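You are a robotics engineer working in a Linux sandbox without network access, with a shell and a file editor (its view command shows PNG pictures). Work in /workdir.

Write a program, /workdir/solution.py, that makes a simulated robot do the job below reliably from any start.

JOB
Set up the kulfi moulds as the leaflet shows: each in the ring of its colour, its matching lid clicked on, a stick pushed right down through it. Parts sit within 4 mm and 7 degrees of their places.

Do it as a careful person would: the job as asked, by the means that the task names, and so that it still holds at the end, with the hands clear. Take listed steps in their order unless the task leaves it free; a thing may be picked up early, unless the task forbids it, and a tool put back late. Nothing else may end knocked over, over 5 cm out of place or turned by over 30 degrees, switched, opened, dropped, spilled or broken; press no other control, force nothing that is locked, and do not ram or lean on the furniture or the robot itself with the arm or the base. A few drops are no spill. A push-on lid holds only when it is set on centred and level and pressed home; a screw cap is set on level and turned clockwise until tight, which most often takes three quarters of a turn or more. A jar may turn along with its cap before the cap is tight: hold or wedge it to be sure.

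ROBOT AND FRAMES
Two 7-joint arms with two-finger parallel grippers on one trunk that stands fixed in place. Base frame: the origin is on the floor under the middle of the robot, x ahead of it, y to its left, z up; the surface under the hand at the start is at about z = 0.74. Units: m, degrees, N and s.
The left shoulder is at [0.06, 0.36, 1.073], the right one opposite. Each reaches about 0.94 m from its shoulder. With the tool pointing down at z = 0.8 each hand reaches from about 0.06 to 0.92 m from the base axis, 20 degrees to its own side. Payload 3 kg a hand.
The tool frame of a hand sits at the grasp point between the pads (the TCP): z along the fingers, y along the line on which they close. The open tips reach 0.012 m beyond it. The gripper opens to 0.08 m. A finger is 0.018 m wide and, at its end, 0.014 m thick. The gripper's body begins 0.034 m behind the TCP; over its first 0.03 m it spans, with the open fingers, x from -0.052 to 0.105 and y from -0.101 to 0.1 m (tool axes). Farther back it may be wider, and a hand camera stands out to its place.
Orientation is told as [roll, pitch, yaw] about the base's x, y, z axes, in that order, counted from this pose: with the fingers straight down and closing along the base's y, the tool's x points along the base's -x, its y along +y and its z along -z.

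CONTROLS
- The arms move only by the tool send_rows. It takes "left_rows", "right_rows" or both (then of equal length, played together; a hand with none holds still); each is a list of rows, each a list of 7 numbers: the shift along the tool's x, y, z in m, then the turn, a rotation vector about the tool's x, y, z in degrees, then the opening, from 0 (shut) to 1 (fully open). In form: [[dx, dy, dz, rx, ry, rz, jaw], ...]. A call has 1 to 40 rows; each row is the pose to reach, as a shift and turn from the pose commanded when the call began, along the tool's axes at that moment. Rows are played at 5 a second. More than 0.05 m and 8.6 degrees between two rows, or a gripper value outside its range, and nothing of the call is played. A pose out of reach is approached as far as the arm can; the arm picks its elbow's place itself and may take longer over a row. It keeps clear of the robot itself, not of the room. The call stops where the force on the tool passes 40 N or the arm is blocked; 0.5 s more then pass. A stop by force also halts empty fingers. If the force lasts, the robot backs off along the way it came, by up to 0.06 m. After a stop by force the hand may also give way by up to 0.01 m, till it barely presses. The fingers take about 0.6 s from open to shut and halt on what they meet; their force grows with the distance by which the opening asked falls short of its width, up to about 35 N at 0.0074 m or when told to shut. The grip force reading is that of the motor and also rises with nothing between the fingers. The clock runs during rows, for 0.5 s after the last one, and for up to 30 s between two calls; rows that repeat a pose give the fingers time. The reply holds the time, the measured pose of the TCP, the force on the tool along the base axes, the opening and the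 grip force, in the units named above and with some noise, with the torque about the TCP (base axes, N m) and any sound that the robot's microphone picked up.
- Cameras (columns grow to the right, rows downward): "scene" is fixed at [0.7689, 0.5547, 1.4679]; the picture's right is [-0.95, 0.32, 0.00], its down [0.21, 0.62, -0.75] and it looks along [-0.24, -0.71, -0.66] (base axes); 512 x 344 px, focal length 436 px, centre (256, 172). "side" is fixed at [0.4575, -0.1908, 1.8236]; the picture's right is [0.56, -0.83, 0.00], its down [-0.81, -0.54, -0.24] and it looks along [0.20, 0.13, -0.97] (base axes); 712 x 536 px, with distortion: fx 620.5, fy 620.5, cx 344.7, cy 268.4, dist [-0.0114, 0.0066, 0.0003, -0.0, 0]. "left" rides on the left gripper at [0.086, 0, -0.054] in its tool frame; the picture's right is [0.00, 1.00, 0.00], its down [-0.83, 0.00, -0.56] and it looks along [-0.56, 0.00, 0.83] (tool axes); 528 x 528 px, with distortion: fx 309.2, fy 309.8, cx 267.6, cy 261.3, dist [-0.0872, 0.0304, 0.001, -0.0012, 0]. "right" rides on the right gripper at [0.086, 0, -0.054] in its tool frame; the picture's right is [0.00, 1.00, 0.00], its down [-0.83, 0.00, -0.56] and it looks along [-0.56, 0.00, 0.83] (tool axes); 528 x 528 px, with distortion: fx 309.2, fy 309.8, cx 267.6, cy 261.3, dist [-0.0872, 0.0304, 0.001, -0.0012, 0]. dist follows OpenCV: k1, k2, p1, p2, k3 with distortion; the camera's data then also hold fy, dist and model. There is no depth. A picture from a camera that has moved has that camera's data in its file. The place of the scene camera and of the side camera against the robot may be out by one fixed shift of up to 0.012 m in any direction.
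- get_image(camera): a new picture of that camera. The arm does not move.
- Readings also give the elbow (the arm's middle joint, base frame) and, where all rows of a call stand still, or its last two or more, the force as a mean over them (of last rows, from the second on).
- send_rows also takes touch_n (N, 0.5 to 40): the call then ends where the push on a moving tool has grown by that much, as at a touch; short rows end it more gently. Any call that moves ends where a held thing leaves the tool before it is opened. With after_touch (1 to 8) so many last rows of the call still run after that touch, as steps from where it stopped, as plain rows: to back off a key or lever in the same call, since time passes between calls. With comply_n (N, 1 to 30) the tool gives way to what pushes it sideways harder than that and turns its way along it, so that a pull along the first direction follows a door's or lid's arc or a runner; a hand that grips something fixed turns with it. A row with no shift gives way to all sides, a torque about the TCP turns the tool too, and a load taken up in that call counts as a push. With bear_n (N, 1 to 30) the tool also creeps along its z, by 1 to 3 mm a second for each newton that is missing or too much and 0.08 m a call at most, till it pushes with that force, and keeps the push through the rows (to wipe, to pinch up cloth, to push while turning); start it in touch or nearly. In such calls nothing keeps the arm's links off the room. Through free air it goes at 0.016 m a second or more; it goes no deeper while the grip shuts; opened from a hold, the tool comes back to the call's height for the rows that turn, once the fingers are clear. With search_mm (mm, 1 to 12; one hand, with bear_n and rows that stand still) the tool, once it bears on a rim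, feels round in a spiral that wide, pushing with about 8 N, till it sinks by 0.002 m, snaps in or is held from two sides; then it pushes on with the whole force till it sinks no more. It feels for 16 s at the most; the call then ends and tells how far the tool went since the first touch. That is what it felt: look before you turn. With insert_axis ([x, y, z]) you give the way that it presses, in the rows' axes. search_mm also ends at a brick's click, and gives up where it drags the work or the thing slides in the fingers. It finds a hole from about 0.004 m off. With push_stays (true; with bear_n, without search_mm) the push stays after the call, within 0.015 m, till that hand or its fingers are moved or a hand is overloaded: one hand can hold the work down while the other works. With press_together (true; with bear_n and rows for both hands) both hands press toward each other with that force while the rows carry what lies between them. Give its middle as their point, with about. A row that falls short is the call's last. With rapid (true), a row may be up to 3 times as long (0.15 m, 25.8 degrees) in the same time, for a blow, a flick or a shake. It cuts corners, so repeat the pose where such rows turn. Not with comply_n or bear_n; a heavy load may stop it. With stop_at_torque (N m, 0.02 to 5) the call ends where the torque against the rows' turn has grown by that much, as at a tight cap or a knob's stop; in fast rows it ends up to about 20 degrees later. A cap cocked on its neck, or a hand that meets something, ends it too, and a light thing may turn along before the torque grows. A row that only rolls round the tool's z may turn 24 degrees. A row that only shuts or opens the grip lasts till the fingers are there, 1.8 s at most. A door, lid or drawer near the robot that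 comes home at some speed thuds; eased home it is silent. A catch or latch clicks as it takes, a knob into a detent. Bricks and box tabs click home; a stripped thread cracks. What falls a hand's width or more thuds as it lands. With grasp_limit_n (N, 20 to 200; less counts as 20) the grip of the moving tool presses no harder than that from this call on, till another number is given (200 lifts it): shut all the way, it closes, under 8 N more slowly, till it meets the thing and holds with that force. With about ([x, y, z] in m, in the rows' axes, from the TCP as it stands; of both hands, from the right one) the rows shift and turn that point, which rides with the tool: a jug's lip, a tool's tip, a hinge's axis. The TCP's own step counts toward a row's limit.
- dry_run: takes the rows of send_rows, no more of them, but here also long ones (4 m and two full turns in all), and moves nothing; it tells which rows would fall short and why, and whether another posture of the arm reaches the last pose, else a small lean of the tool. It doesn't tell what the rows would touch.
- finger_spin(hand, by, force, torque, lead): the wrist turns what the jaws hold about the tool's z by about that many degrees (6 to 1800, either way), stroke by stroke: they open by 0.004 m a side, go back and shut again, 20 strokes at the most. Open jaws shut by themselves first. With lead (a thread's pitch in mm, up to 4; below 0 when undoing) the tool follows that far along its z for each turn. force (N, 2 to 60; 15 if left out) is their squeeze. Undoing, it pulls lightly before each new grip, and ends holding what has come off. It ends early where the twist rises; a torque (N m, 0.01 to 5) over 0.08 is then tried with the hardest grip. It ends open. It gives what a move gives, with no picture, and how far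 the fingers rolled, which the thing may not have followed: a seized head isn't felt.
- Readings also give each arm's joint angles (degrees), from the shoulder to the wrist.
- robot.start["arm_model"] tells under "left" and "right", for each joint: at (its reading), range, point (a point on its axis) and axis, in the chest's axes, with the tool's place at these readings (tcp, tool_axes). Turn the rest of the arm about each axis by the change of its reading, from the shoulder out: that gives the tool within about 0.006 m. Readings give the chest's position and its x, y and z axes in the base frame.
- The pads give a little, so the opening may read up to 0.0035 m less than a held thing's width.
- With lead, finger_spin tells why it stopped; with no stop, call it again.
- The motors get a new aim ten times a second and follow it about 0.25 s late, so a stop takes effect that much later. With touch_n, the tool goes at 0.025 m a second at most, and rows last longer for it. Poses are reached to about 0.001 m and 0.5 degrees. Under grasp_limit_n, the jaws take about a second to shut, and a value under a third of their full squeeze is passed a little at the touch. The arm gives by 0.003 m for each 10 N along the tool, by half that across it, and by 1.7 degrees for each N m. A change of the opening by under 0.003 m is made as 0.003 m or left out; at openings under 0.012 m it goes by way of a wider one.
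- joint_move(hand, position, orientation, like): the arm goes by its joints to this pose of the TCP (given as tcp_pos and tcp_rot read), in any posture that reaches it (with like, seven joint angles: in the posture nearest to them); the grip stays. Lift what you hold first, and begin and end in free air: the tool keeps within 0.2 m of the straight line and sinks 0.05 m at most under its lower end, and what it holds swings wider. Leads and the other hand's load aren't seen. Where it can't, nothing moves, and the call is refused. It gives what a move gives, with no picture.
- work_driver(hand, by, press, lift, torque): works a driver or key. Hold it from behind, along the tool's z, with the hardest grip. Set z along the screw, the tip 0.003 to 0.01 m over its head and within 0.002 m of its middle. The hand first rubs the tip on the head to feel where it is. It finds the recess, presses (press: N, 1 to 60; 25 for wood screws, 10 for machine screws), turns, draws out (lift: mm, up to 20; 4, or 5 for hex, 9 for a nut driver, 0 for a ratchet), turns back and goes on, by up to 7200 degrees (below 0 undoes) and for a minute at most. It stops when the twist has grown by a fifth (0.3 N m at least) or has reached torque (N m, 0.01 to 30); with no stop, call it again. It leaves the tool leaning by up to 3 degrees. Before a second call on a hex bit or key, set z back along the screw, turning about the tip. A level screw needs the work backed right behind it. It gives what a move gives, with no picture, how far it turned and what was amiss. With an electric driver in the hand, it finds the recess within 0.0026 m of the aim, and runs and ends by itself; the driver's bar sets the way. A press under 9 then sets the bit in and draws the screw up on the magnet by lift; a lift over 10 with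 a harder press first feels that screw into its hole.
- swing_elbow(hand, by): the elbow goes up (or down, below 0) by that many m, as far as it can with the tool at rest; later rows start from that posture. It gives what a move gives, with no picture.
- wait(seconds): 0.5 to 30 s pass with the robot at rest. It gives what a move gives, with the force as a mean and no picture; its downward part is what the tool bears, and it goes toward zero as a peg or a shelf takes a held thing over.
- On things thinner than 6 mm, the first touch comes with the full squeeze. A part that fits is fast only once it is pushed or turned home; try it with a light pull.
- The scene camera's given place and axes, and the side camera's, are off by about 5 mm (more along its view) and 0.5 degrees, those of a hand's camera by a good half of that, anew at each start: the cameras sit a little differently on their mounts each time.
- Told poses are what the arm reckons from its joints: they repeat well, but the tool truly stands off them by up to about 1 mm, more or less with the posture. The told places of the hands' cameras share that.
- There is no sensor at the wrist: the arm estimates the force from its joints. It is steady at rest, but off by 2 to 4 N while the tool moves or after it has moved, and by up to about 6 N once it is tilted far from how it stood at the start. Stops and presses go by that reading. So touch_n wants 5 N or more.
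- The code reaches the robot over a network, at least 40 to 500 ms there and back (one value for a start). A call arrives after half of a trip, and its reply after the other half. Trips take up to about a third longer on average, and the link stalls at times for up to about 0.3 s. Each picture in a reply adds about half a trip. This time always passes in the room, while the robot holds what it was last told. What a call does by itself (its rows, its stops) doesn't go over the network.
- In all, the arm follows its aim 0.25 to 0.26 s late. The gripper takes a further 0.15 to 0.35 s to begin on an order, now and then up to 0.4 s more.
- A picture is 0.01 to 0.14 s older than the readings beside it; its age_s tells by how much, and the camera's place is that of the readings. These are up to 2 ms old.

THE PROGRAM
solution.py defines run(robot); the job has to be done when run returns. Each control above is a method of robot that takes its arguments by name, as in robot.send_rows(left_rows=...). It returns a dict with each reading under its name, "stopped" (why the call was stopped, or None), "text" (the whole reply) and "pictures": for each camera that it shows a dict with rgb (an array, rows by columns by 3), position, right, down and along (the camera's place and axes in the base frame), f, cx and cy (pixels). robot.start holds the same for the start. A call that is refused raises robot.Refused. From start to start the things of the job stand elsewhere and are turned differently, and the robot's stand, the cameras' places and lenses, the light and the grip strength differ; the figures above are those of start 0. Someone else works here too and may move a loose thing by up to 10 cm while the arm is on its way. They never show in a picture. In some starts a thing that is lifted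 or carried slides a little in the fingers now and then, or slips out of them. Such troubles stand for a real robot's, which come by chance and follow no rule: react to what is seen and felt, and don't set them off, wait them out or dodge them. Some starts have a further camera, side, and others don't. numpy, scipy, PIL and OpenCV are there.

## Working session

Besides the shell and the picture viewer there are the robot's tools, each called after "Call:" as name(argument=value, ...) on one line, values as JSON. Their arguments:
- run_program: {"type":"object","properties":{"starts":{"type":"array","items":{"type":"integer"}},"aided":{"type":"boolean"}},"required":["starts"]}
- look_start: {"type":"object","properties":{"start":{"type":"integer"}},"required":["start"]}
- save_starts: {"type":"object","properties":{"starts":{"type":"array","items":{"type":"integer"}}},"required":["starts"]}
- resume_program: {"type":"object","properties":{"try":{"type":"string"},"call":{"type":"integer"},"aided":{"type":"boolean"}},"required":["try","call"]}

Start 0 reads:
time_s: 0.0
left_tcp_pos: [0.6495, 0.2076, 1.0586]
left_tcp_rot: [0.0, 0.0, 0.0]
left_contact_force: [0.0, 0.0, 0.0]
left_ft_torque: [0.0, 0.0, 0.0]
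left_grip_width: 0.08
left_grasp_force: 0.1
left_joint angles: [10.4, 11.1, 4.4, 106.0, -1.0, 62.9, 15.2]
left_elbow: [0.1978, 0.328, 1.367]
right_tcp_pos: [0.4685, -0.344, 1.0707]
right_tcp_rot: [0.0, 0.0, -0.1]
right_contact_force: [0.0, 0.0, 0.0]
right_ft_torque: [0.0, 0.0, 0.0]
right_grip_width: 0.08
right_grasp_force: 0.0
right_joint angles: [1.6, -24.2, 0.6, 143.7, 0.3, 60.5, 2.1]
right_elbow: [0.0062, -0.3611, 1.395]
chest position: [-0.0, 0.0, 1.073]
chest axes: [[1.0, 0.0004, 0.0], [-0.0004, 1.0, 0.0], [0.0, 0.0, 1.0]]
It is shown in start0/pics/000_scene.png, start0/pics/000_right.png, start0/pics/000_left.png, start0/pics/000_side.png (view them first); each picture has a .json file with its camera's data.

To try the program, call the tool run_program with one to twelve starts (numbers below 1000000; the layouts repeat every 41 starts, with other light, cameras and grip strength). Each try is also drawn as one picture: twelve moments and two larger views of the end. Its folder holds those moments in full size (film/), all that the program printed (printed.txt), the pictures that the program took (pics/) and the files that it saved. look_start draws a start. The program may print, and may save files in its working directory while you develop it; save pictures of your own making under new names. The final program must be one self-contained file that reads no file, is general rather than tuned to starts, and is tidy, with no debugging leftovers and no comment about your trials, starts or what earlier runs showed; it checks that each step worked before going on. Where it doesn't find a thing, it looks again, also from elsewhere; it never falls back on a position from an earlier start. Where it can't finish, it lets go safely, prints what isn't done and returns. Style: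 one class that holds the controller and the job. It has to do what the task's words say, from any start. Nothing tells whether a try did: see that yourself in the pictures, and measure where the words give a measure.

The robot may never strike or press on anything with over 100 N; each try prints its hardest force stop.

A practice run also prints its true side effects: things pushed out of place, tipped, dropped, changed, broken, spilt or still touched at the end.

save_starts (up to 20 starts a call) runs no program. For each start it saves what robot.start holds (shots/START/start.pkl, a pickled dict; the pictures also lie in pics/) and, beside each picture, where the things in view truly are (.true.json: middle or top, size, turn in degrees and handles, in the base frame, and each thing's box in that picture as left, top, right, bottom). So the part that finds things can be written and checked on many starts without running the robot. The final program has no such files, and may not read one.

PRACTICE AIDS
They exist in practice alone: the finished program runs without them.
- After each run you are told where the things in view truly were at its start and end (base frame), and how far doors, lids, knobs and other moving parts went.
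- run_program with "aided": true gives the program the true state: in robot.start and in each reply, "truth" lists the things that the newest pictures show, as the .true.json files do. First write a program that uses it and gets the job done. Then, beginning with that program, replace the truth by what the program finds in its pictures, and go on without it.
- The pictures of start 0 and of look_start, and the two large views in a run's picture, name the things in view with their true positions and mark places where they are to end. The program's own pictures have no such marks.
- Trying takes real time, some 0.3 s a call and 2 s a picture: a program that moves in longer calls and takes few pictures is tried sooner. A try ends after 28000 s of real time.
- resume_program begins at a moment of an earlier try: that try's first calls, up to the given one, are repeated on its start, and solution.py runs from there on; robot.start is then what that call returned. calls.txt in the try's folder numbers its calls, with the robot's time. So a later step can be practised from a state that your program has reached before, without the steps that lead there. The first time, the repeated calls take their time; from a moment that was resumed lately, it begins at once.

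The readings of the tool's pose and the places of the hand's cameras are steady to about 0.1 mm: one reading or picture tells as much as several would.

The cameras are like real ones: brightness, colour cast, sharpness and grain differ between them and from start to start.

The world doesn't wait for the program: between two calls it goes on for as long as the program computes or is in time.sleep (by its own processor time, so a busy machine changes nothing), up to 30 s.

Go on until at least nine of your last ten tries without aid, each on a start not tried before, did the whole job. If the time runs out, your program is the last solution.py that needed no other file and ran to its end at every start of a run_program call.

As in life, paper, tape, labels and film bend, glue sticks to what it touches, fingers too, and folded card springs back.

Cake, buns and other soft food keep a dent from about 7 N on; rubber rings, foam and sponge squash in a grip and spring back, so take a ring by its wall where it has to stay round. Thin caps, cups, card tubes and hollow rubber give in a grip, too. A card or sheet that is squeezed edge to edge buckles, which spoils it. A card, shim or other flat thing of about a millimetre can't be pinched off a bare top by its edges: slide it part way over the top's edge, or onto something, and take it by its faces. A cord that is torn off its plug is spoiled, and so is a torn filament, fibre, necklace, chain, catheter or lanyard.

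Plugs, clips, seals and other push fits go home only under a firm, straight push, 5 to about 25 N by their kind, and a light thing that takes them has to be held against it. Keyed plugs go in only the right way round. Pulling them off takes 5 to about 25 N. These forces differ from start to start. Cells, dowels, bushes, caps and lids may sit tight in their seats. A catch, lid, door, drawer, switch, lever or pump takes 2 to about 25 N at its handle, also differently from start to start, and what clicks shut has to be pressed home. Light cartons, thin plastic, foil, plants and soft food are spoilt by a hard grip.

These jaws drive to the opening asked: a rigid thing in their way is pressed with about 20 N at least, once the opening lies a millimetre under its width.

```bash
cd /workdir; ls -laR . | head -50; cat start0/pics/*.json; nproc; free -g; python3 -c "import cv2, scipy, numpy; print(cv2.__version__, scipy.__version__, numpy.__version__)"
```

```text
.:
total 16
drwxr-xr-x  4 agent agent 4096 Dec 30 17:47 .
drwxr-xr-x 22 root  root  4096 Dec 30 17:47 ..
drwxr-xr-x  2 agent agent 4096 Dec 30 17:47 pics
drwxr-xr-x  3 agent agent 4096 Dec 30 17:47 start0

./pics:
total 8
drwxr-xr-x 2 agent agent 4096 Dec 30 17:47 .
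drwxr-xr-x 4 agent agent 4096 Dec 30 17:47 ..

./start0:
total 12
drwxr-xr-x 3 agent agent 4096 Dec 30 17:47 .
drwxr-xr-x 4 agent agent 4096 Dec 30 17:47 ..
drwxr-xr-x 2 agent agent 4096 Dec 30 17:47 pics

./start0/pics:
total 1512
drwxr-xr-x 2 agent agent   4096 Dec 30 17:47 .
drwxr-xr-x 3 agent agent   4096 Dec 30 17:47 ..
-rw-r--r-- 1 agent agent    271 Jan  1  1970 000_left.json
-rw-r--r-- 1 agent agent 338435 Jan  1  1970 000_left.png
-rw-r--r-- 1 agent agent    275 Jan  1  1970 000_right.json
-rw-r--r-- 1 agent agent 355238 Jan  1  1970 000_right.png
-rw-r--r-- 1 agent agent    196 Jan  1  1970 000_scene.json
-rw-r--r-- 1 agent agent 300947 Jan  1  1970 000_scene.png
-rw-r--r-- 1 agent agent    275 Jan  1  1970 000_side.json
-rw-r--r-- 1 agent agent 523092 Jan  1  1970 000_side.png
{"position": [0.563, 0.2073, 1.113], "right": [-0.0021, 1.0, 0.0008], "down": [0.8267, 0.0012, 0.5627], "along": [0.5627, 0.0018, -0.8267], "f": 309.2, "cx": 267.6, "cy": 261.3, "fy": 309.8, "dist": [-0.0872, 0.0304, 0.001, -0.0012, 0], "model": "radial", "age_s": 0.055}{"position": [0.3822, -0.3437, 1.1245], "right": [0.0008, 1.0, 0.0002], "down": [0.8271, -0.0009, 0.5621], "along": [0.5621, -0.0003, -0.8271], "f": 309.2, "cx": 267.6, "cy": 261.3, "fy": 309.8, "dist": [-0.0872, 0.0304, 0.001, -0.0012, 0], "model": "radial", "age_s": 0.054}{"position": [0.7689, 0.5547, 1.4679], "right": [-0.9469, 0.3217, 0.0], "down": [0.212, 0.624, -0.7521], "along": [-0.2419, -0.7121, -0.6591], "f": 435.9, "cx": 256.0, "cy": 172.0, "age_s": 0.112}{"position": [0.4575, -0.1908, 1.8236], "right": [0.5579, -0.8299, 0.0], "down": [-0.8059, -0.5417, -0.2388], "along": [0.1982, 0.1332, -0.9711], "f": 620.5, "cx": 344.7, "cy": 268.4, "fy": 620.5, "dist": [-0.0114, 0.0066, 0.0003, -0.0, 0], "model": "radial",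 "age_s": 0.112}2
               total        used        free      shared  buff/cache   available
Mem:               3           0           3           0           0           3
Swap:              0           0           0
4.12.0 1.16.1 2.3.5
```

View /workdir/start0/pics/000_scene.png

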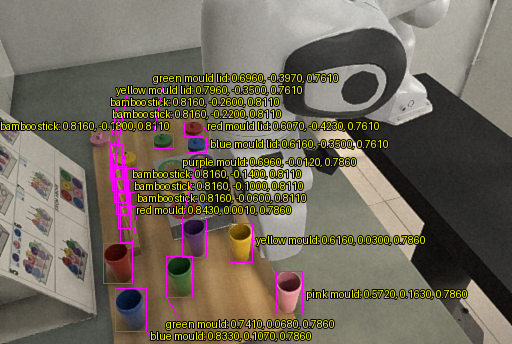

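View /workdir/start0/pics/000_right.png

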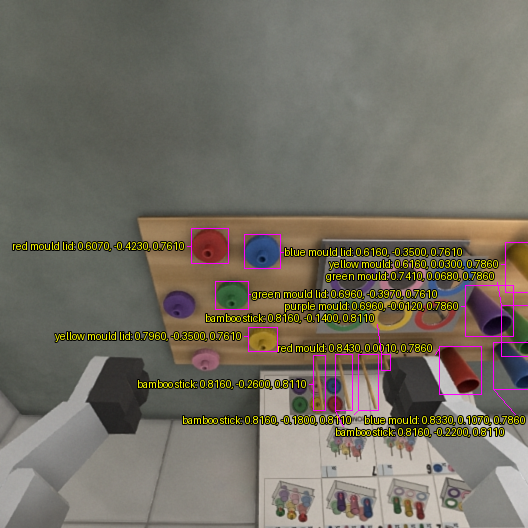

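View /workdir/start0/pics/000_left.png

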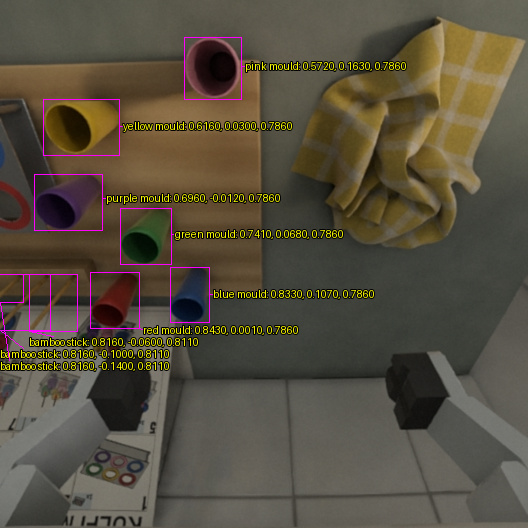

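View /workdir/start0/pics/000_side.png

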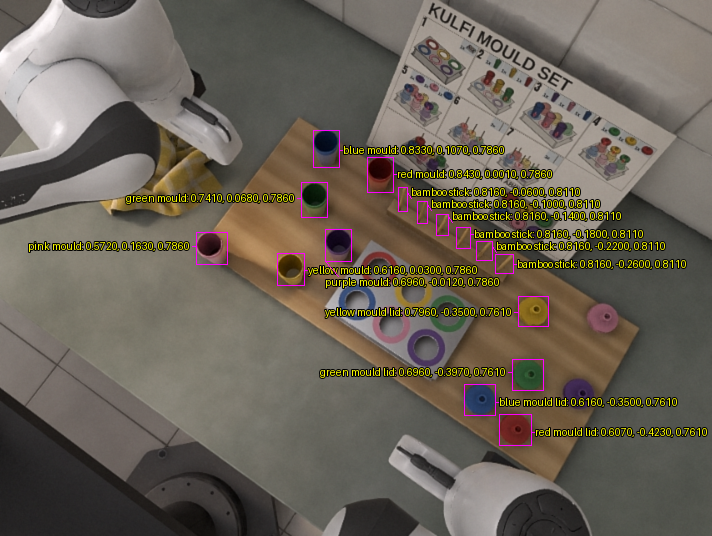

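Call:
save_starts(starts=[0,1,2,3,4,5,6,7,8,9,10,11,12,13,14,15,16,17,18,19])

```text
shots/0: start.pkl, pics/000_scene.true.json, pics/000_right.true.json, pics/000_left.true.json, pics/000_side.true.json
shots/1: start.pkl, pics/000_scene.true.json, pics/000_right.true.json, pics/000_left.true.json, pics/000_side.true.json
shots/2: start.pkl, pics/000_scene.true.json, pics/000_right.true.json, pics/000_left.true.json, pics/000_side.true.json
shots/3: start.pkl, pics/000_scene.true.json, pics/000_right.true.json, pics/000_left.true.json, pics/000_side.true.json
shots/4: start.pkl, pics/000_scene.true.json, pics/000_right.true.json, pics/000_left.true.json, pics/000_side.true.json
shots/5: start.pkl, pics/000_scene.true.json, pics/000_right.true.json, pics/000_left.true.json, pics/000_side.true.json
shots/6: start.pkl, pics/000_scene.true.json, pics/000_right.true.json, pics/000_left.true.json, pics/000_side.true.json
shots/7: start.pkl, pics/000_scene.true.json, pics/000_right.true.json, pics/000_left.true.json, pics/000_side.true.json
shots/8: start.pkl, pics/000_scene.true.json, pics/000_right.true.json, pics/000_left.true.json, pics/000_side.true.json
shots/9: start.pkl, pics/000_scene.true.json, pics/000_right.true.json, pics/000_left.true.json, pics/000_side.true.json
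shots/10: start.pkl, pics/000_scene.true.json, pics/000_right.true.json, pics/000_left.true.json, pics/000_side.true.json
shots/11: start.pkl, pics/000_scene.true.json, pics/000_right.true.json, pics/000_left.true.json, pics/000_side.true.json
shots/12: start.pkl, pics/000_scene.true.json, pics/000_right.true.json, pics/000_left.true.json, pics/000_side.true.json
shots/13: start.pkl, pics/000_scene.true.json, pics/000_right.true.json, pics/000_left.true.json, pics/000_side.true.json
shots/14: start.pkl, pics/000_scene.true.json, pics/000_right.true.json, pics/000_left.true.json, pics/000_side.true.json
shots/15: start.pkl, pics/000_scene.true.json, pics/000_right.true.json, pics/000_left.true.json, pics/000_side.true.json
shots/16: start.pkl, pics/000_scene.true.json, pics/000_right.true.json, pics/000_left.true.json, pics/000_side.true.json
shots/17: start.pkl, pics/000_scene.true.json, pics/000_right.true.json, pics/000_left.true.json, pics/000_side.true.json
shots/18: start.pkl, pics/000_scene.true.json, pics/000_right.true.json, pics/000_left.true.json, pics/000_side.true.json
shots/19: start.pkl, pics/000_scene.true.json, pics/000_right.true.json, pics/000_left.true.json, pics/000_side.true.json
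```

```bash
cd /workdir; ls -R shots/0; for c in scene right left side; do echo $c; cat shots/0/pics/000_$c.true.json; echo; done; python3 -c "
import pickle
s=pickle.load(open('shots/0/start.pkl','rb'))
for k,v in s.items():
    if k=='pictures':
        for c,p in v.items(): print(c,{a:(b if a!='rgb' else b.shape) for a,b in p.items()})
    else: print(k,repr(v))
"
```

```text
shots/0:
pics
start.pkl

shots/0/pics:
000_left.json
000_left.png
000_left.true.json
000_right.json
000_right.png
000_right.true.json
000_scene.json
000_scene.png
000_scene.true.json
000_side.json
000_side.png
000_side.true.json
scene
{"time_s": 0.0, "things": [{"name": "red mould", "centre": [0.843, 0.001, 0.786], "size": [0.044, 0.044, 0.075], "yaw": 79.0, "tilt": 0, "foot_top_z": [0.749, 0.824], "box": [103, 243, 132, 283]}, {"name": "bamboo stick", "centre": [0.816, -0.06, 0.811], "size": [0.005, 0.005, 0.125], "yaw": -90.0, "tilt": 0, "foot_top_z": [0.749, 0.874], "box": [120, 206, 133, 242]}, {"name": "yellow mould", "centre": [0.616, 0.03, 0.786], "size": [0.044, 0.044, 0.075], "yaw": -90.0, "tilt": 0, "foot_top_z": [0.749, 0.824], "box": [229, 223, 252, 262]}, {"name": "bamboo stick", "centre": [0.816, -0.1, 0.811], "size": [0.005, 0.005, 0.125], "yaw": -90.0, "tilt": 0, "foot_top_z": [0.749, 0.874], "box": [118, 192, 130, 228]}, {"name": "green mould", "centre": [0.741, 0.068, 0.786], "size": [0.044, 0.044, 0.075], "yaw": -20.0, "tilt": 0, "foot_top_z": [0.749, 0.824], "box": [166, 256, 192, 297]}, {"name": "bamboo stick", "centre": [0.816, -0.14, 0.811], "size": [0.005, 0.005, 0.125], "yaw": -90.0, "tilt": 0, "foot_top_z": [0.749, 0.874], "box": [116, 179, 128, 214]}, {"name": "blue mould", "centre": [0.833, 0.107, 0.786], "size": [0.044, 0.044, 0.075], "yaw": 21.0, "tilt": 0, "foot_top_z":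 [0.749, 0.824], "box": [115, 288, 146, 331]}, {"name": "bamboo stick", "centre": [0.816, -0.18, 0.811], "size": [0.005, 0.005, 0.125], "yaw": -90.0, "tilt": 0, "foot_top_z": [0.749, 0.874], "box": [114, 166, 126, 202]}, {"name": "pink mould", "centre": [0.572, 0.163, 0.786], "size": [0.044, 0.044, 0.075], "yaw": -26.0, "tilt": 0, "foot_top_z": [0.749, 0.824], "box": [276, 271, 302, 313]}, {"name": "bamboo stick", "centre": [0.816, -0.22, 0.811], "size": [0.005, 0.005, 0.125], "yaw": -90.0, "tilt": 0, "foot_top_z": [0.749, 0.874], "box": [112, 155, 124, 190]}, {"name": "purple mould", "centre": [0.696, -0.012, 0.786], "size": [0.044, 0.044, 0.075], "yaw": -76.0, "tilt": 0, "foot_top_z": [0.749, 0.824], "box": [182, 219, 206, 257]}, {"name": "bamboo stick", "centre": [0.816, -0.26, 0.811], "size": [0.005, 0.005, 0.125], "yaw": -90.0, "tilt": 0, "foot_top_z": [0.749, 0.874], "box": [110, 144, 122, 178]}, {"name": "red mould lid", "centre": [0.607, -0.423, 0.761], "size": [0.05, 0.05, 0.025], "yaw": -147.0, "tilt": 0, "foot_top_z": [0.749, 0.774], "box": [184, 121, 203, 136]}, {"name": "yellow mould lid", "centre": [0.796, -0.35, 0.761], "size": [0.05, 0.05, 0.025], "yaw": -90.0, "tilt": 0, "foot_top_z": [0.749, 0.774], "box": [116, 151, 137, 168]}, {"name": "green mould lid", "centre": [0.696, -0.397, 0.761], "size": [0.05, 0.05, 0.025], "yaw": -75.0, "tilt": 0, "foot_top_z": [0.749, 0.774], "box": [153, 133, 173, 148]}, {"name": "blue mould lid", "centre": [0.616, -0.35, 0.761], "size": [0.05, 0.05, 0.025], "yaw": -90.0, "tilt": 0, "foot_top_z": [0.749, 0.774], "box": [187, 137, 206, 152]}]}
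right
{"time_s": 0.0, "things": [{"name": "red mould", "centre": [0.843, 0.001, 0.786], "size": [0.044, 0.044, 0.075], "yaw": 79.0, "tilt": 0, "foot_top_z": [0.749, 0.824], "box": [439, 346, 481, 394]}, {"name": "bamboo stick", "centre": [0.816, -0.06, 0.811], "size": [0.005, 0.005, 0.125], "yaw": -90.0, "tilt": 0, "foot_top_z": [0.749, 0.874]}, {"name": "yellow mould", "centre": [0.616, 0.03, 0.786], "size": [0.044, 0.044, 0.075], "yaw": -90.0, "tilt": 0, "foot_top_z": [0.749, 0.824], "box": [505, 242, 538, 292]}, {"name": "bamboo stick", "centre": [0.816, -0.1, 0.811], "size": [0.005, 0.005, 0.125], "yaw": -90.0, "tilt": 0, "foot_top_z": [0.749, 0.874]}, {"name": "green mould", "centre": [0.741, 0.068, 0.786], "size": [0.044, 0.044, 0.075], "yaw": -20.0, "tilt": 0, "foot_top_z": [0.749, 0.824], "box": [501, 305, 538, 356]}, {"name": "bamboo stick", "centre": [0.816, -0.14, 0.811], "size": [0.005, 0.005, 0.125], "yaw": -90.0, "tilt": 0, "foot_top_z": [0.749, 0.874], "box": [381, 354, 390, 370]}, {"name": "blue mould", "centre": [0.833, 0.107, 0.786], "size": [0.044, 0.044, 0.075], "yaw": 21.0, "tilt": 0, "foot_top_z": [0.749, 0.824], "box": [493, 342, 537, 389]}, {"name": "bamboo stick", "centre": [0.816, -0.18, 0.811], "size": [0.005, 0.005, 0.125], "yaw": -90.0, "tilt": 0, "foot_top_z": [0.749, 0.874], "box": [358, 354, 378, 410]}, {"name": "pink mould", "centre": [0.572, 0.163, 0.786], "size": [0.044, 0.044, 0.075], "yaw": -26.0, "tilt": 0, "foot_top_z": [0.749, 0.824]}, {"name": "bamboo stick", "centre": [0.816, -0.22, 0.811], "size": [0.005, 0.005, 0.125], "yaw": -90.0, "tilt": 0, "foot_top_z": [0.749, 0.874], "box": [335, 354, 352, 410]}, {"name": "purple mould", "centre": [0.696, -0.012, 0.786], "size": [0.044, 0.044, 0.075], "yaw": -76.0, "tilt": 0, "foot_top_z":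 [0.749, 0.824], "box": [465, 285, 513, 336]}, {"name": "bamboo stick", "centre": [0.816, -0.26, 0.811], "size": [0.005, 0.005, 0.125], "yaw": -90.0, "tilt": 0, "foot_top_z": [0.749, 0.874], "box": [313, 355, 325, 410]}, {"name": "red mould lid", "centre": [0.607, -0.423, 0.761], "size": [0.05, 0.05, 0.025], "yaw": -147.0, "tilt": 0, "foot_top_z": [0.749, 0.774], "box": [191, 228, 228, 263]}, {"name": "yellow mould lid", "centre": [0.796, -0.35, 0.761], "size": [0.05, 0.05, 0.025], "yaw": -90.0, "tilt": 0, "foot_top_z": [0.749, 0.774], "box": [248, 327, 277, 351]}, {"name": "green mould lid", "centre": [0.696, -0.397, 0.761], "size": [0.05, 0.05, 0.025], "yaw": -75.0, "tilt": 0, "foot_top_z": [0.749, 0.774], "box": [215, 281, 248, 309]}, {"name": "blue mould lid", "centre": [0.616, -0.35, 0.761], "size": [0.05, 0.05, 0.025], "yaw": -90.0, "tilt": 0, "foot_top_z": [0.749, 0.774], "box": [244, 234, 280, 268]}]}
left
{"time_s": 0.0, "things": [{"name": "red mould", "centre": [0.843, 0.001, 0.786], "size": [0.044, 0.044, 0.075], "yaw": 79.0, "tilt": 0, "foot_top_z": [0.749, 0.824], "box": [90, 272, 139, 328]}, {"name": "bamboo stick", "centre": [0.816, -0.06, 0.811], "size": [0.005, 0.005, 0.125], "yaw": -90.0, "tilt": 0, "foot_top_z": [0.749, 0.874], "box": [29, 274, 77, 331]}, {"name": "yellow mould", "centre": [0.616, 0.03, 0.786], "size": [0.044, 0.044, 0.075], "yaw": -90.0, "tilt": 0, "foot_top_z": [0.749, 0.824], "box": [43, 99, 119, 155]}, {"name": "bamboo stick", "centre": [0.816, -0.1, 0.811], "size": [0.005, 0.005, 0.125], "yaw": -90.0, "tilt": 0, "foot_top_z": [0.749, 0.874], "box": [-4, 274, 50, 330]}, {"name": "green mould", "centre": [0.741, 0.068, 0.786], "size": [0.044, 0.044, 0.075], "yaw": -20.0, "tilt": 0, "foot_top_z": [0.749, 0.824], "box": [120, 208, 171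, 264]}, {"name": "bamboo stick", "centre": [0.816, -0.14, 0.811], "size": [0.005, 0.005, 0.125], "yaw": -90.0, "tilt": 0, "foot_top_z": [0.749, 0.874], "box": [-5, 274, 23, 302]}, {"name": "blue mould", "centre": [0.833, 0.107, 0.786], "size": [0.044, 0.044, 0.075], "yaw": 21.0, "tilt": 0, "foot_top_z": [0.749, 0.824], "box": [170, 267, 209, 322]}, {"name": "bamboo stick", "centre": [0.816, -0.18, 0.811], "size": [0.005, 0.005, 0.125], "yaw": -90.0, "tilt": 0, "foot_top_z": [0.749, 0.874]}, {"name": "pink mould", "centre": [0.572, 0.163, 0.786], "size": [0.044, 0.044, 0.075], "yaw": -26.0, "tilt": 0, "foot_top_z": [0.749, 0.824], "box": [184, 37, 241, 99]}, {"name": "bamboo stick", "centre": [0.816, -0.22, 0.811], "size": [0.005, 0.005, 0.125], "yaw": -90.0, "tilt": 0, "foot_top_z": [0.749, 0.874]}, {"name": "purple mould", "centre": [0.696, -0.012, 0.786], "size": [0.044, 0.044, 0.075], "yaw": -76.0, "tilt": 0, "foot_top_z": [0.749, 0.824], "box": [34, 174, 102, 230]}, {"name": "bamboo stick", "centre": [0.816, -0.26, 0.811], "size": [0.005, 0.005, 0.125], "yaw": -90.0, "tilt": 0, "foot_top_z": [0.749, 0.874]}, {"name": "red mould lid", "centre": [0.607, -0.423, 0.761], "size": [0.05, 0.05, 0.025], "yaw": -147.0, "tilt": 0, "foot_top_z": [0.749, 0.774]}, {"name": "yellow mould lid", "centre": [0.796, -0.35, 0.761], "size": [0.05, 0.05, 0.025], "yaw": -90.0, "tilt": 0, "foot_top_z": [0.749, 0.774]}, {"name": "green mould lid", "centre": [0.696, -0.397, 0.761], "size": [0.05, 0.05, 0.025], "yaw": -75.0, "tilt": 0, "foot_top_z": [0.749, 0.774]}, {"name": "blue mould lid", "centre": [0.616, -0.35, 0.761], "size": [0.05, 0.05, 0.025], "yaw": -90.0, "tilt": 0, "foot_top_z": [0.749, 0.774]}]}
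side
{"time_s": 0.0, "things": [{"name": "red mould", "centre": [0.843, 0.001, 0.786], "size": [0.044, 0.044, 0.075], "yaw": 79.0, "tilt": 0, "foot_top_z": [0.749, 0.824], "box": [367, 157, 393, 192]}, {"name": "bamboo stick", "centre": [0.816, -0.06, 0.811], "size": [0.005, 0.005, 0.125], "yaw": -90.0, "tilt": 0, "foot_top_z": [0.749, 0.874], "box": [398, 187, 407, 211]}, {"name": "yellow mould", "centre": [0.616, 0.03, 0.786], "size": [0.044, 0.044, 0.075], "yaw": -90.0, "tilt": 0, "foot_top_z": [0.749, 0.824], "box": [277, 253, 304, 285]}, {"name": "bamboo stick", "centre": [0.816, -0.1, 0.811], "size": [0.005, 0.005, 0.125], "yaw": -90.0, "tilt": 0, "foot_top_z": [0.749, 0.874], "box": [417, 201, 427, 223]}, {"name": "green mould", "centre": [0.741, 0.068, 0.786], "size": [0.044, 0.044, 0.075], "yaw": -20.0, "tilt": 0, "foot_top_z": [0.749, 0.824], "box": [301, 182, 327, 217]}, {"name": "bamboo stick", "centre": [0.816, -0.14, 0.811], "size": [0.005, 0.005, 0.125], "yaw": -90.0, "tilt": 0, "foot_top_z": [0.749, 0.874], "box": [436, 214, 448, 235]}, {"name": "blue mould", "centre": [0.833, 0.107, 0.786], "size": [0.044, 0.044, 0.075], "yaw": 21.0, "tilt": 0, "foot_top_z": [0.749, 0.824], "box": [313, 130, 339, 167]}, {"name": "bamboo stick", "centre": [0.816, -0.18, 0.811], "size": [0.005, 0.005, 0.125], "yaw": -90.0, "tilt": 0, "foot_top_z": [0.749, 0.874], "box": [456, 227, 470, 248]}, {"name": "pink mould", "centre": [0.572, 0.163, 0.786], "size": [0.044, 0.044, 0.075], "yaw": -26.0, "tilt": 0, "foot_top_z": [0.749, 0.824], "box": [196, 232, 227, 264]}, {"name": "bamboo stick", "centre": [0.816, -0.22, 0.811], "size": [0.005, 0.005, 0.125], "yaw": -90.0, "tilt": 0, "foot_top_z": [0.749, 0.874], "box": [476, 241, 492, 260]}, {"name": "purple mould", "centre": [0.696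, -0.012, 0.786], "size": [0.044, 0.044, 0.075], "yaw": -76.0, "tilt": 0, "foot_top_z": [0.749, 0.824], "box": [325, 229, 351, 261]}, {"name": "bamboo stick", "centre": [0.816, -0.26, 0.811], "size": [0.005, 0.005, 0.125], "yaw": -90.0, "tilt": 0, "foot_top_z": [0.749, 0.874], "box": [495, 254, 513, 273]}, {"name": "red mould lid", "centre": [0.607, -0.423, 0.761], "size": [0.05, 0.05, 0.025], "yaw": -147.0, "tilt": 0, "foot_top_z": [0.749, 0.774], "box": [499, 414, 531, 445]}, {"name": "yellow mould lid", "centre": [0.796, -0.35, 0.761], "size": [0.05, 0.05, 0.025], "yaw": -90.0, "tilt": 0, "foot_top_z": [0.749, 0.774], "box": [518, 296, 548, 326]}, {"name": "green mould lid", "centre": [0.696, -0.397, 0.761], "size": [0.05, 0.05, 0.025], "yaw": -75.0, "tilt": 0, "foot_top_z": [0.749, 0.774], "box": [512, 359, 543, 390]}, {"name": "blue mould lid", "centre": [0.616, -0.35, 0.761], "size": [0.05, 0.05, 0.025], "yaw": -90.0, "tilt": 0, "foot_top_z": [0.749, 0.774], "box": [464, 384, 495, 415]}]}
stopped None
text 'time_s: 0.0\nleft_tcp_pos: [0.6495, 0.2076, 1.0586]\nleft_tcp_rot: [0.0, 0.0, 0.0]\nleft_contact_force: [0.0, 0.0, 0.0]\nleft_ft_torque: [0.0, 0.0, 0.0]\nleft_grip_width: 0.08\nleft_grasp_force: 0.1\nleft_joint angles: [10.4, 11.1, 4.4, 106.0, -1.0, 62.9, 15.2]\nleft_elbow: [0.1978, 0.328, 1.367]\nright_tcp_pos: [0.4685, -0.344, 1.0707]\nright_tcp_rot: [0.0, 0.0, -0.1]\nright_contact_force: [0.0, 0.0, 0.0]\nright_ft_torque: [0.0, 0.0, 0.0]\nright_grip_width: 0.08\nright_grasp_force: 0.0\nright_joint angles: [1.6, -24.2, 0.6, 143.7, 0.3, 60.5, 2.1]\nright_elbow: [0.0062, -0.3611, 1.395]\nchest position: [-0.0, 0.0, 1.073]\nchest axes: [[1.0, 0.0004, 0.0], [-0.0004, 1.0, 0.0], [0.0, 0.0, 1.0]]'
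time_s 0.0
left_tcp_pos [0.6495, 0.2076, 1.0586]
left_tcp_rot [0.0, 0.0, 0.0]
left_contact_force [0.0, 0.0, 0.0]
left_ft_torque [0.0, 0.0, 0.0]
left_grip_width 0.08
left_grasp_force 0.1
left_joint angles [10.4, 11.1, 4.4, 106.0, -1.0, 62.9, 15.2]
left_elbow [0.1978, 0.328, 1.367]
right_tcp_pos [0.4685, -0.344, 1.0707]
right_tcp_rot [0.0, 0.0, -0.1]
right_contact_force [0.0, 0.0, 0.0]
right_ft_torque [0.0, 0.0, 0.0]
right_grip_width 0.08
right_grasp_force 0.0
right_joint angles [1.6, -24.2, 0.6, 143.7, 0.3, 60.5, 2.1]
right_elbow [0.0062, -0.3611, 1.395]
chest position [-0.0, 0.0, 1.073]
chest axes [[1.0, 0.0004, 0.0], [-0.0004, 1.0, 0.0], [0.0, 0.0, 1.0]]
scene {'position': array([0.7689, 0.5547, 1.4679]), 'right': array([-0.9469,  0.3217,  0.    ]), 'down': array([ 0.212 ,  0.624 , -0.7521]), 'along': array([-0.2419, -0.7121, -0.6591]), 'f': 435.9, 'cx': 256.0, 'cy': 172.0, 'age_s': 0.112, 'rgb': (344, 512, 3)}
right {'position': array([ 0.3822, -0.3437,  1.1245]), 'right': array([8.e-04, 1.e+00, 2.e-04]), 'down': array([ 0.8271, -0.0009,  0.5621]), 'along': array([ 5.621e-01, -3.000e-04, -8.271e-01]), 'f': 309.2, 'cx': 267.6, 'cy': 261.3, 'fy': 309.8, 'dist': array([-0.0872,  0.0304,  0.001 , -0.0012,  0.    ]), 'model': 'radial', 'age_s': 0.054, 'rgb': (528, 528, 3)}
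left {'position': array([0.563 , 0.2073, 1.113 ]), 'right': array([-2.1e-03,  1.0e+00,  8.0e-04]), 'down': array([0.8267, 0.0012, 0.5627]), 'along': array([ 0.5627,  0.0018, -0.8267]), 'f': 309.2, 'cx': 267.6, 'cy': 261.3, 'fy': 309.8, 'dist': array([-0.0872,  0.0304,  0.001 , -0.0012,  0.    ]), 'model': 'radial', 'age_s': 0.055, 'rgb': (528, 528, 3)}
side {'position': array([ 0.4575, -0.1908,  1.8236]), 'right': array([ 0.5579, -0.8299,  0.    ]), 'down': array([-0.8059, -0.5417, -0.2388]), 'along': array([ 0.1982,  0.1332, -0.9711]), 'f': 620.5, 'cx': 344.7, 'cy': 268.4, 'fy': 620.5, 'dist': array([-0.0114,  0.0066,  0.0003, -0.    ,  0.    ]), 'model': 'radial', 'age_s': 0.112, 'rgb': (536, 712, 3)}
arm_model {'left': {'at': [10.38, 11.13, 4.42, 106.02, -0.97, 62.89, 15.19], 'range': [[-164.0, 164.0], [-99.0, 99.0], [-164.0, 164.0], [6.0, 174.0], [-164.0, 164.0], [-33.0, 179.0], [-209.0, 119.0]], 'point': [[0.06, 0.36, 0.0], [0.06, 0.36, 0.0], [0.12, 0.349, 0.3101], [0.1982, 0.3282, 0.2942], [0.5648, 0.2303, 0.1926], [0.5648, 0.2303, 0.1926], [0.6497, 0.2073, 0.0856]], 'axis': [[0.0, 0.0, -1.0], [0.1802, 0.9836, 0.0], [-0.1898, 0.0348, -0.9812], [0.2541, 0.9671, -0.0149], [-0.8592, 0.2328, 0.4557], [0.2616, 0.9652, 0.0002], [-0.0001, -0.0002, 1.0]], 'slides': [False, False, False, False, False, False, False], 'tcp': [0.6497, 0.2074, -0.0144], 'tool_axes': [[-1.0, -0.0004, -0.0001], [-0.0004, 1.0, 0.0002], [0.0001, 0.0002, -1.0]]}, 'right': {'at': [1.57, -24.17, 0.59, 143.7, 0.26, 60.48, 2.13], 'range': [[-164.0, 164.0], [-99.0, 99.0], [-164.0, 164.0], [6.0, 174.0], [-164.0, 164.0], [-33.0, 179.0], [-209.0, 119.0]], 'point': [[0.06, -0.36, 0.0], [0.06, -0.36, 0.0], [-0.0693, -0.3635, 0.2883], [0.0059, -0.3606, 0.3221], [0.3804, -0.3474, 0.2045], [0.3804, -0.3474, 0.2045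], [0.4683, -0.3444, 0.0975]], 'axis': [[0.0, 0.0, 1.0], [-0.0274, 0.9996, 0.0], [-0.4092, -0.0112, 0.9124], [-0.0367, 0.9993, -0.0042], [0.8695, 0.0299, -0.493], [-0.0345, 0.9994, -0.0002], [-0.0003, -0.0003, -1.0]], 'slides': [False, False, False, False, False, False, False], 'tcp': [0.4683, -0.3444, -0.0025], 'tool_axes': [[-1.0, 0.0026, 0.0003], [0.0026, 1.0, -0.0003], [-0.0003, -0.0003, -1.0]]}}
```

Call:
save_starts(starts=[20,21,22,23,24,25,26,27,28,29,30,31,32,33,34,35,36,37,38,39])

```text
shots/20: start.pkl, pics/000_scene.true.json, pics/000_right.true.json, pics/000_left.true.json, pics/000_side.true.json
shots/21: start.pkl, pics/000_scene.true.json, pics/000_right.true.json, pics/000_left.true.json, pics/000_side.true.json
shots/22: start.pkl, pics/000_scene.true.json, pics/000_right.true.json, pics/000_left.true.json, pics/000_side.true.json
shots/23: start.pkl, pics/000_scene.true.json, pics/000_right.true.json, pics/000_left.true.json, pics/000_side.true.json
shots/24: start.pkl, pics/000_scene.true.json, pics/000_right.true.json, pics/000_left.true.json, pics/000_side.true.json
shots/25: start.pkl, pics/000_scene.true.json, pics/000_right.true.json, pics/000_left.true.json, pics/000_side.true.json
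shots/26: start.pkl, pics/000_scene.true.json, pics/000_right.true.json, pics/000_left.true.json, pics/000_side.true.json
shots/27: start.pkl, pics/000_scene.true.json, pics/000_right.true.json, pics/000_left.true.json, pics/000_side.true.json
shots/28: start.pkl, pics/000_scene.true.json, pics/000_right.true.json, pics/000_left.true.json, pics/000_side.true.json
shots/29: start.pkl, pics/000_scene.true.json, pics/000_right.true.json, pics/000_left.true.json, pics/000_side.true.json
shots/30: start.pkl, pics/000_scene.true.json, pics/000_right.true.json, pics/000_left.true.json, pics/000_side.true.json
shots/31: start.pkl, pics/000_scene.true.json, pics/000_right.true.json, pics/000_left.true.json, pics/000_side.true.json
shots/32: start.pkl, pics/000_scene.true.json, pics/000_right.true.json, pics/000_left.true.json, pics/000_side.true.json
shots/33: start.pkl, pics/000_scene.true.json, pics/000_right.true.json, pics/000_left.true.json, pics/000_side.true.json
shots/34: start.pkl, pics/000_scene.true.json, pics/000_right.true.json, pics/000_left.true.json, pics/000_side.true.json
shots/35: start.pkl, pics/000_scene.true.json, pics/000_right.true.json, pics/000_left.true.json, pics/000_side.true.json
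shots/36: start.pkl, pics/000_scene.true.json, pics/000_right.true.json, pics/000_left.true.json, pics/000_side.true.json
shots/37: start.pkl, pics/000_scene.true.json, pics/000_right.true.json, pics/000_left.true.json, pics/000_side.true.json
shots/38: start.pkl, pics/000_scene.true.json, pics/000_right.true.json, pics/000_left.true.json, pics/000_side.true.json
shots/39: start.pkl, pics/000_scene.true.json, pics/000_right.true.json, pics/000_left.true.json, pics/000_side.true.json
```

```bash
cd /workdir; mkdir -p view tools; cat > tools/sheet.py <<'E'
import sys, cv2, numpy as np
def sheet(paths, out, cols=3, scale=1.0, labels=None):
    ims=[]
    for i,p in enumerate(paths):
        im=cv2.imread(p) if isinstance(p,str) else p
        if im is None: continue
        im=cv2.resize(im,None,fx=scale,fy=scale,interpolation=cv2.INTER_AREA if scale<1 else cv2.INTER_CUBIC)
        lab=labels[i] if labels else (p if isinstance(p,str) else str(i))
        cv2.putText(im,lab[-40:],(3,14),0,0.45,(0,255,255),1)
        ims.append(im)
    h=max(i.shape[0] for i in ims); w=max(i.shape[1] for i in ims)
    rows=(len(ims)+cols-1)//cols
    S=np.zeros((rows*h,cols*w,3),np.uint8)
    for k,im in enumerate(ims):
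        r,c=divmod(k,cols); S[r*h:r*h+im.shape[0],c*w:c*w+im.shape[1]]=im
    cv2.imwrite(out,S)
if __name__=='__main__':
    sheet(sys.argv[4:],sys.argv[1],int(sys.argv[2]),float(sys.argv[3]))
E
python3 - <<'E'
import cv2
im=cv2.imread('/workdir/shots/0/pics/000_side.png')
cv2.imwrite('/workdir/view/a.png',cv2.resize(im[0:300,340:700],None,fx=4,fy=4,interpolation=cv2.INTER_CUBIC))
cv2.imwrite('/workdir/view/b.png',cv2.resize(im[100:490,180:660],None,fx=3,fy=3,interpolation=cv2.INTER_CUBIC))
E
python3 tools/sheet.py view/c.png 4 0.65 shots/{1,2,3,4,5,6,7,8,9,10,11,12}/pics/000_side.png
```

```text
(no output)
```

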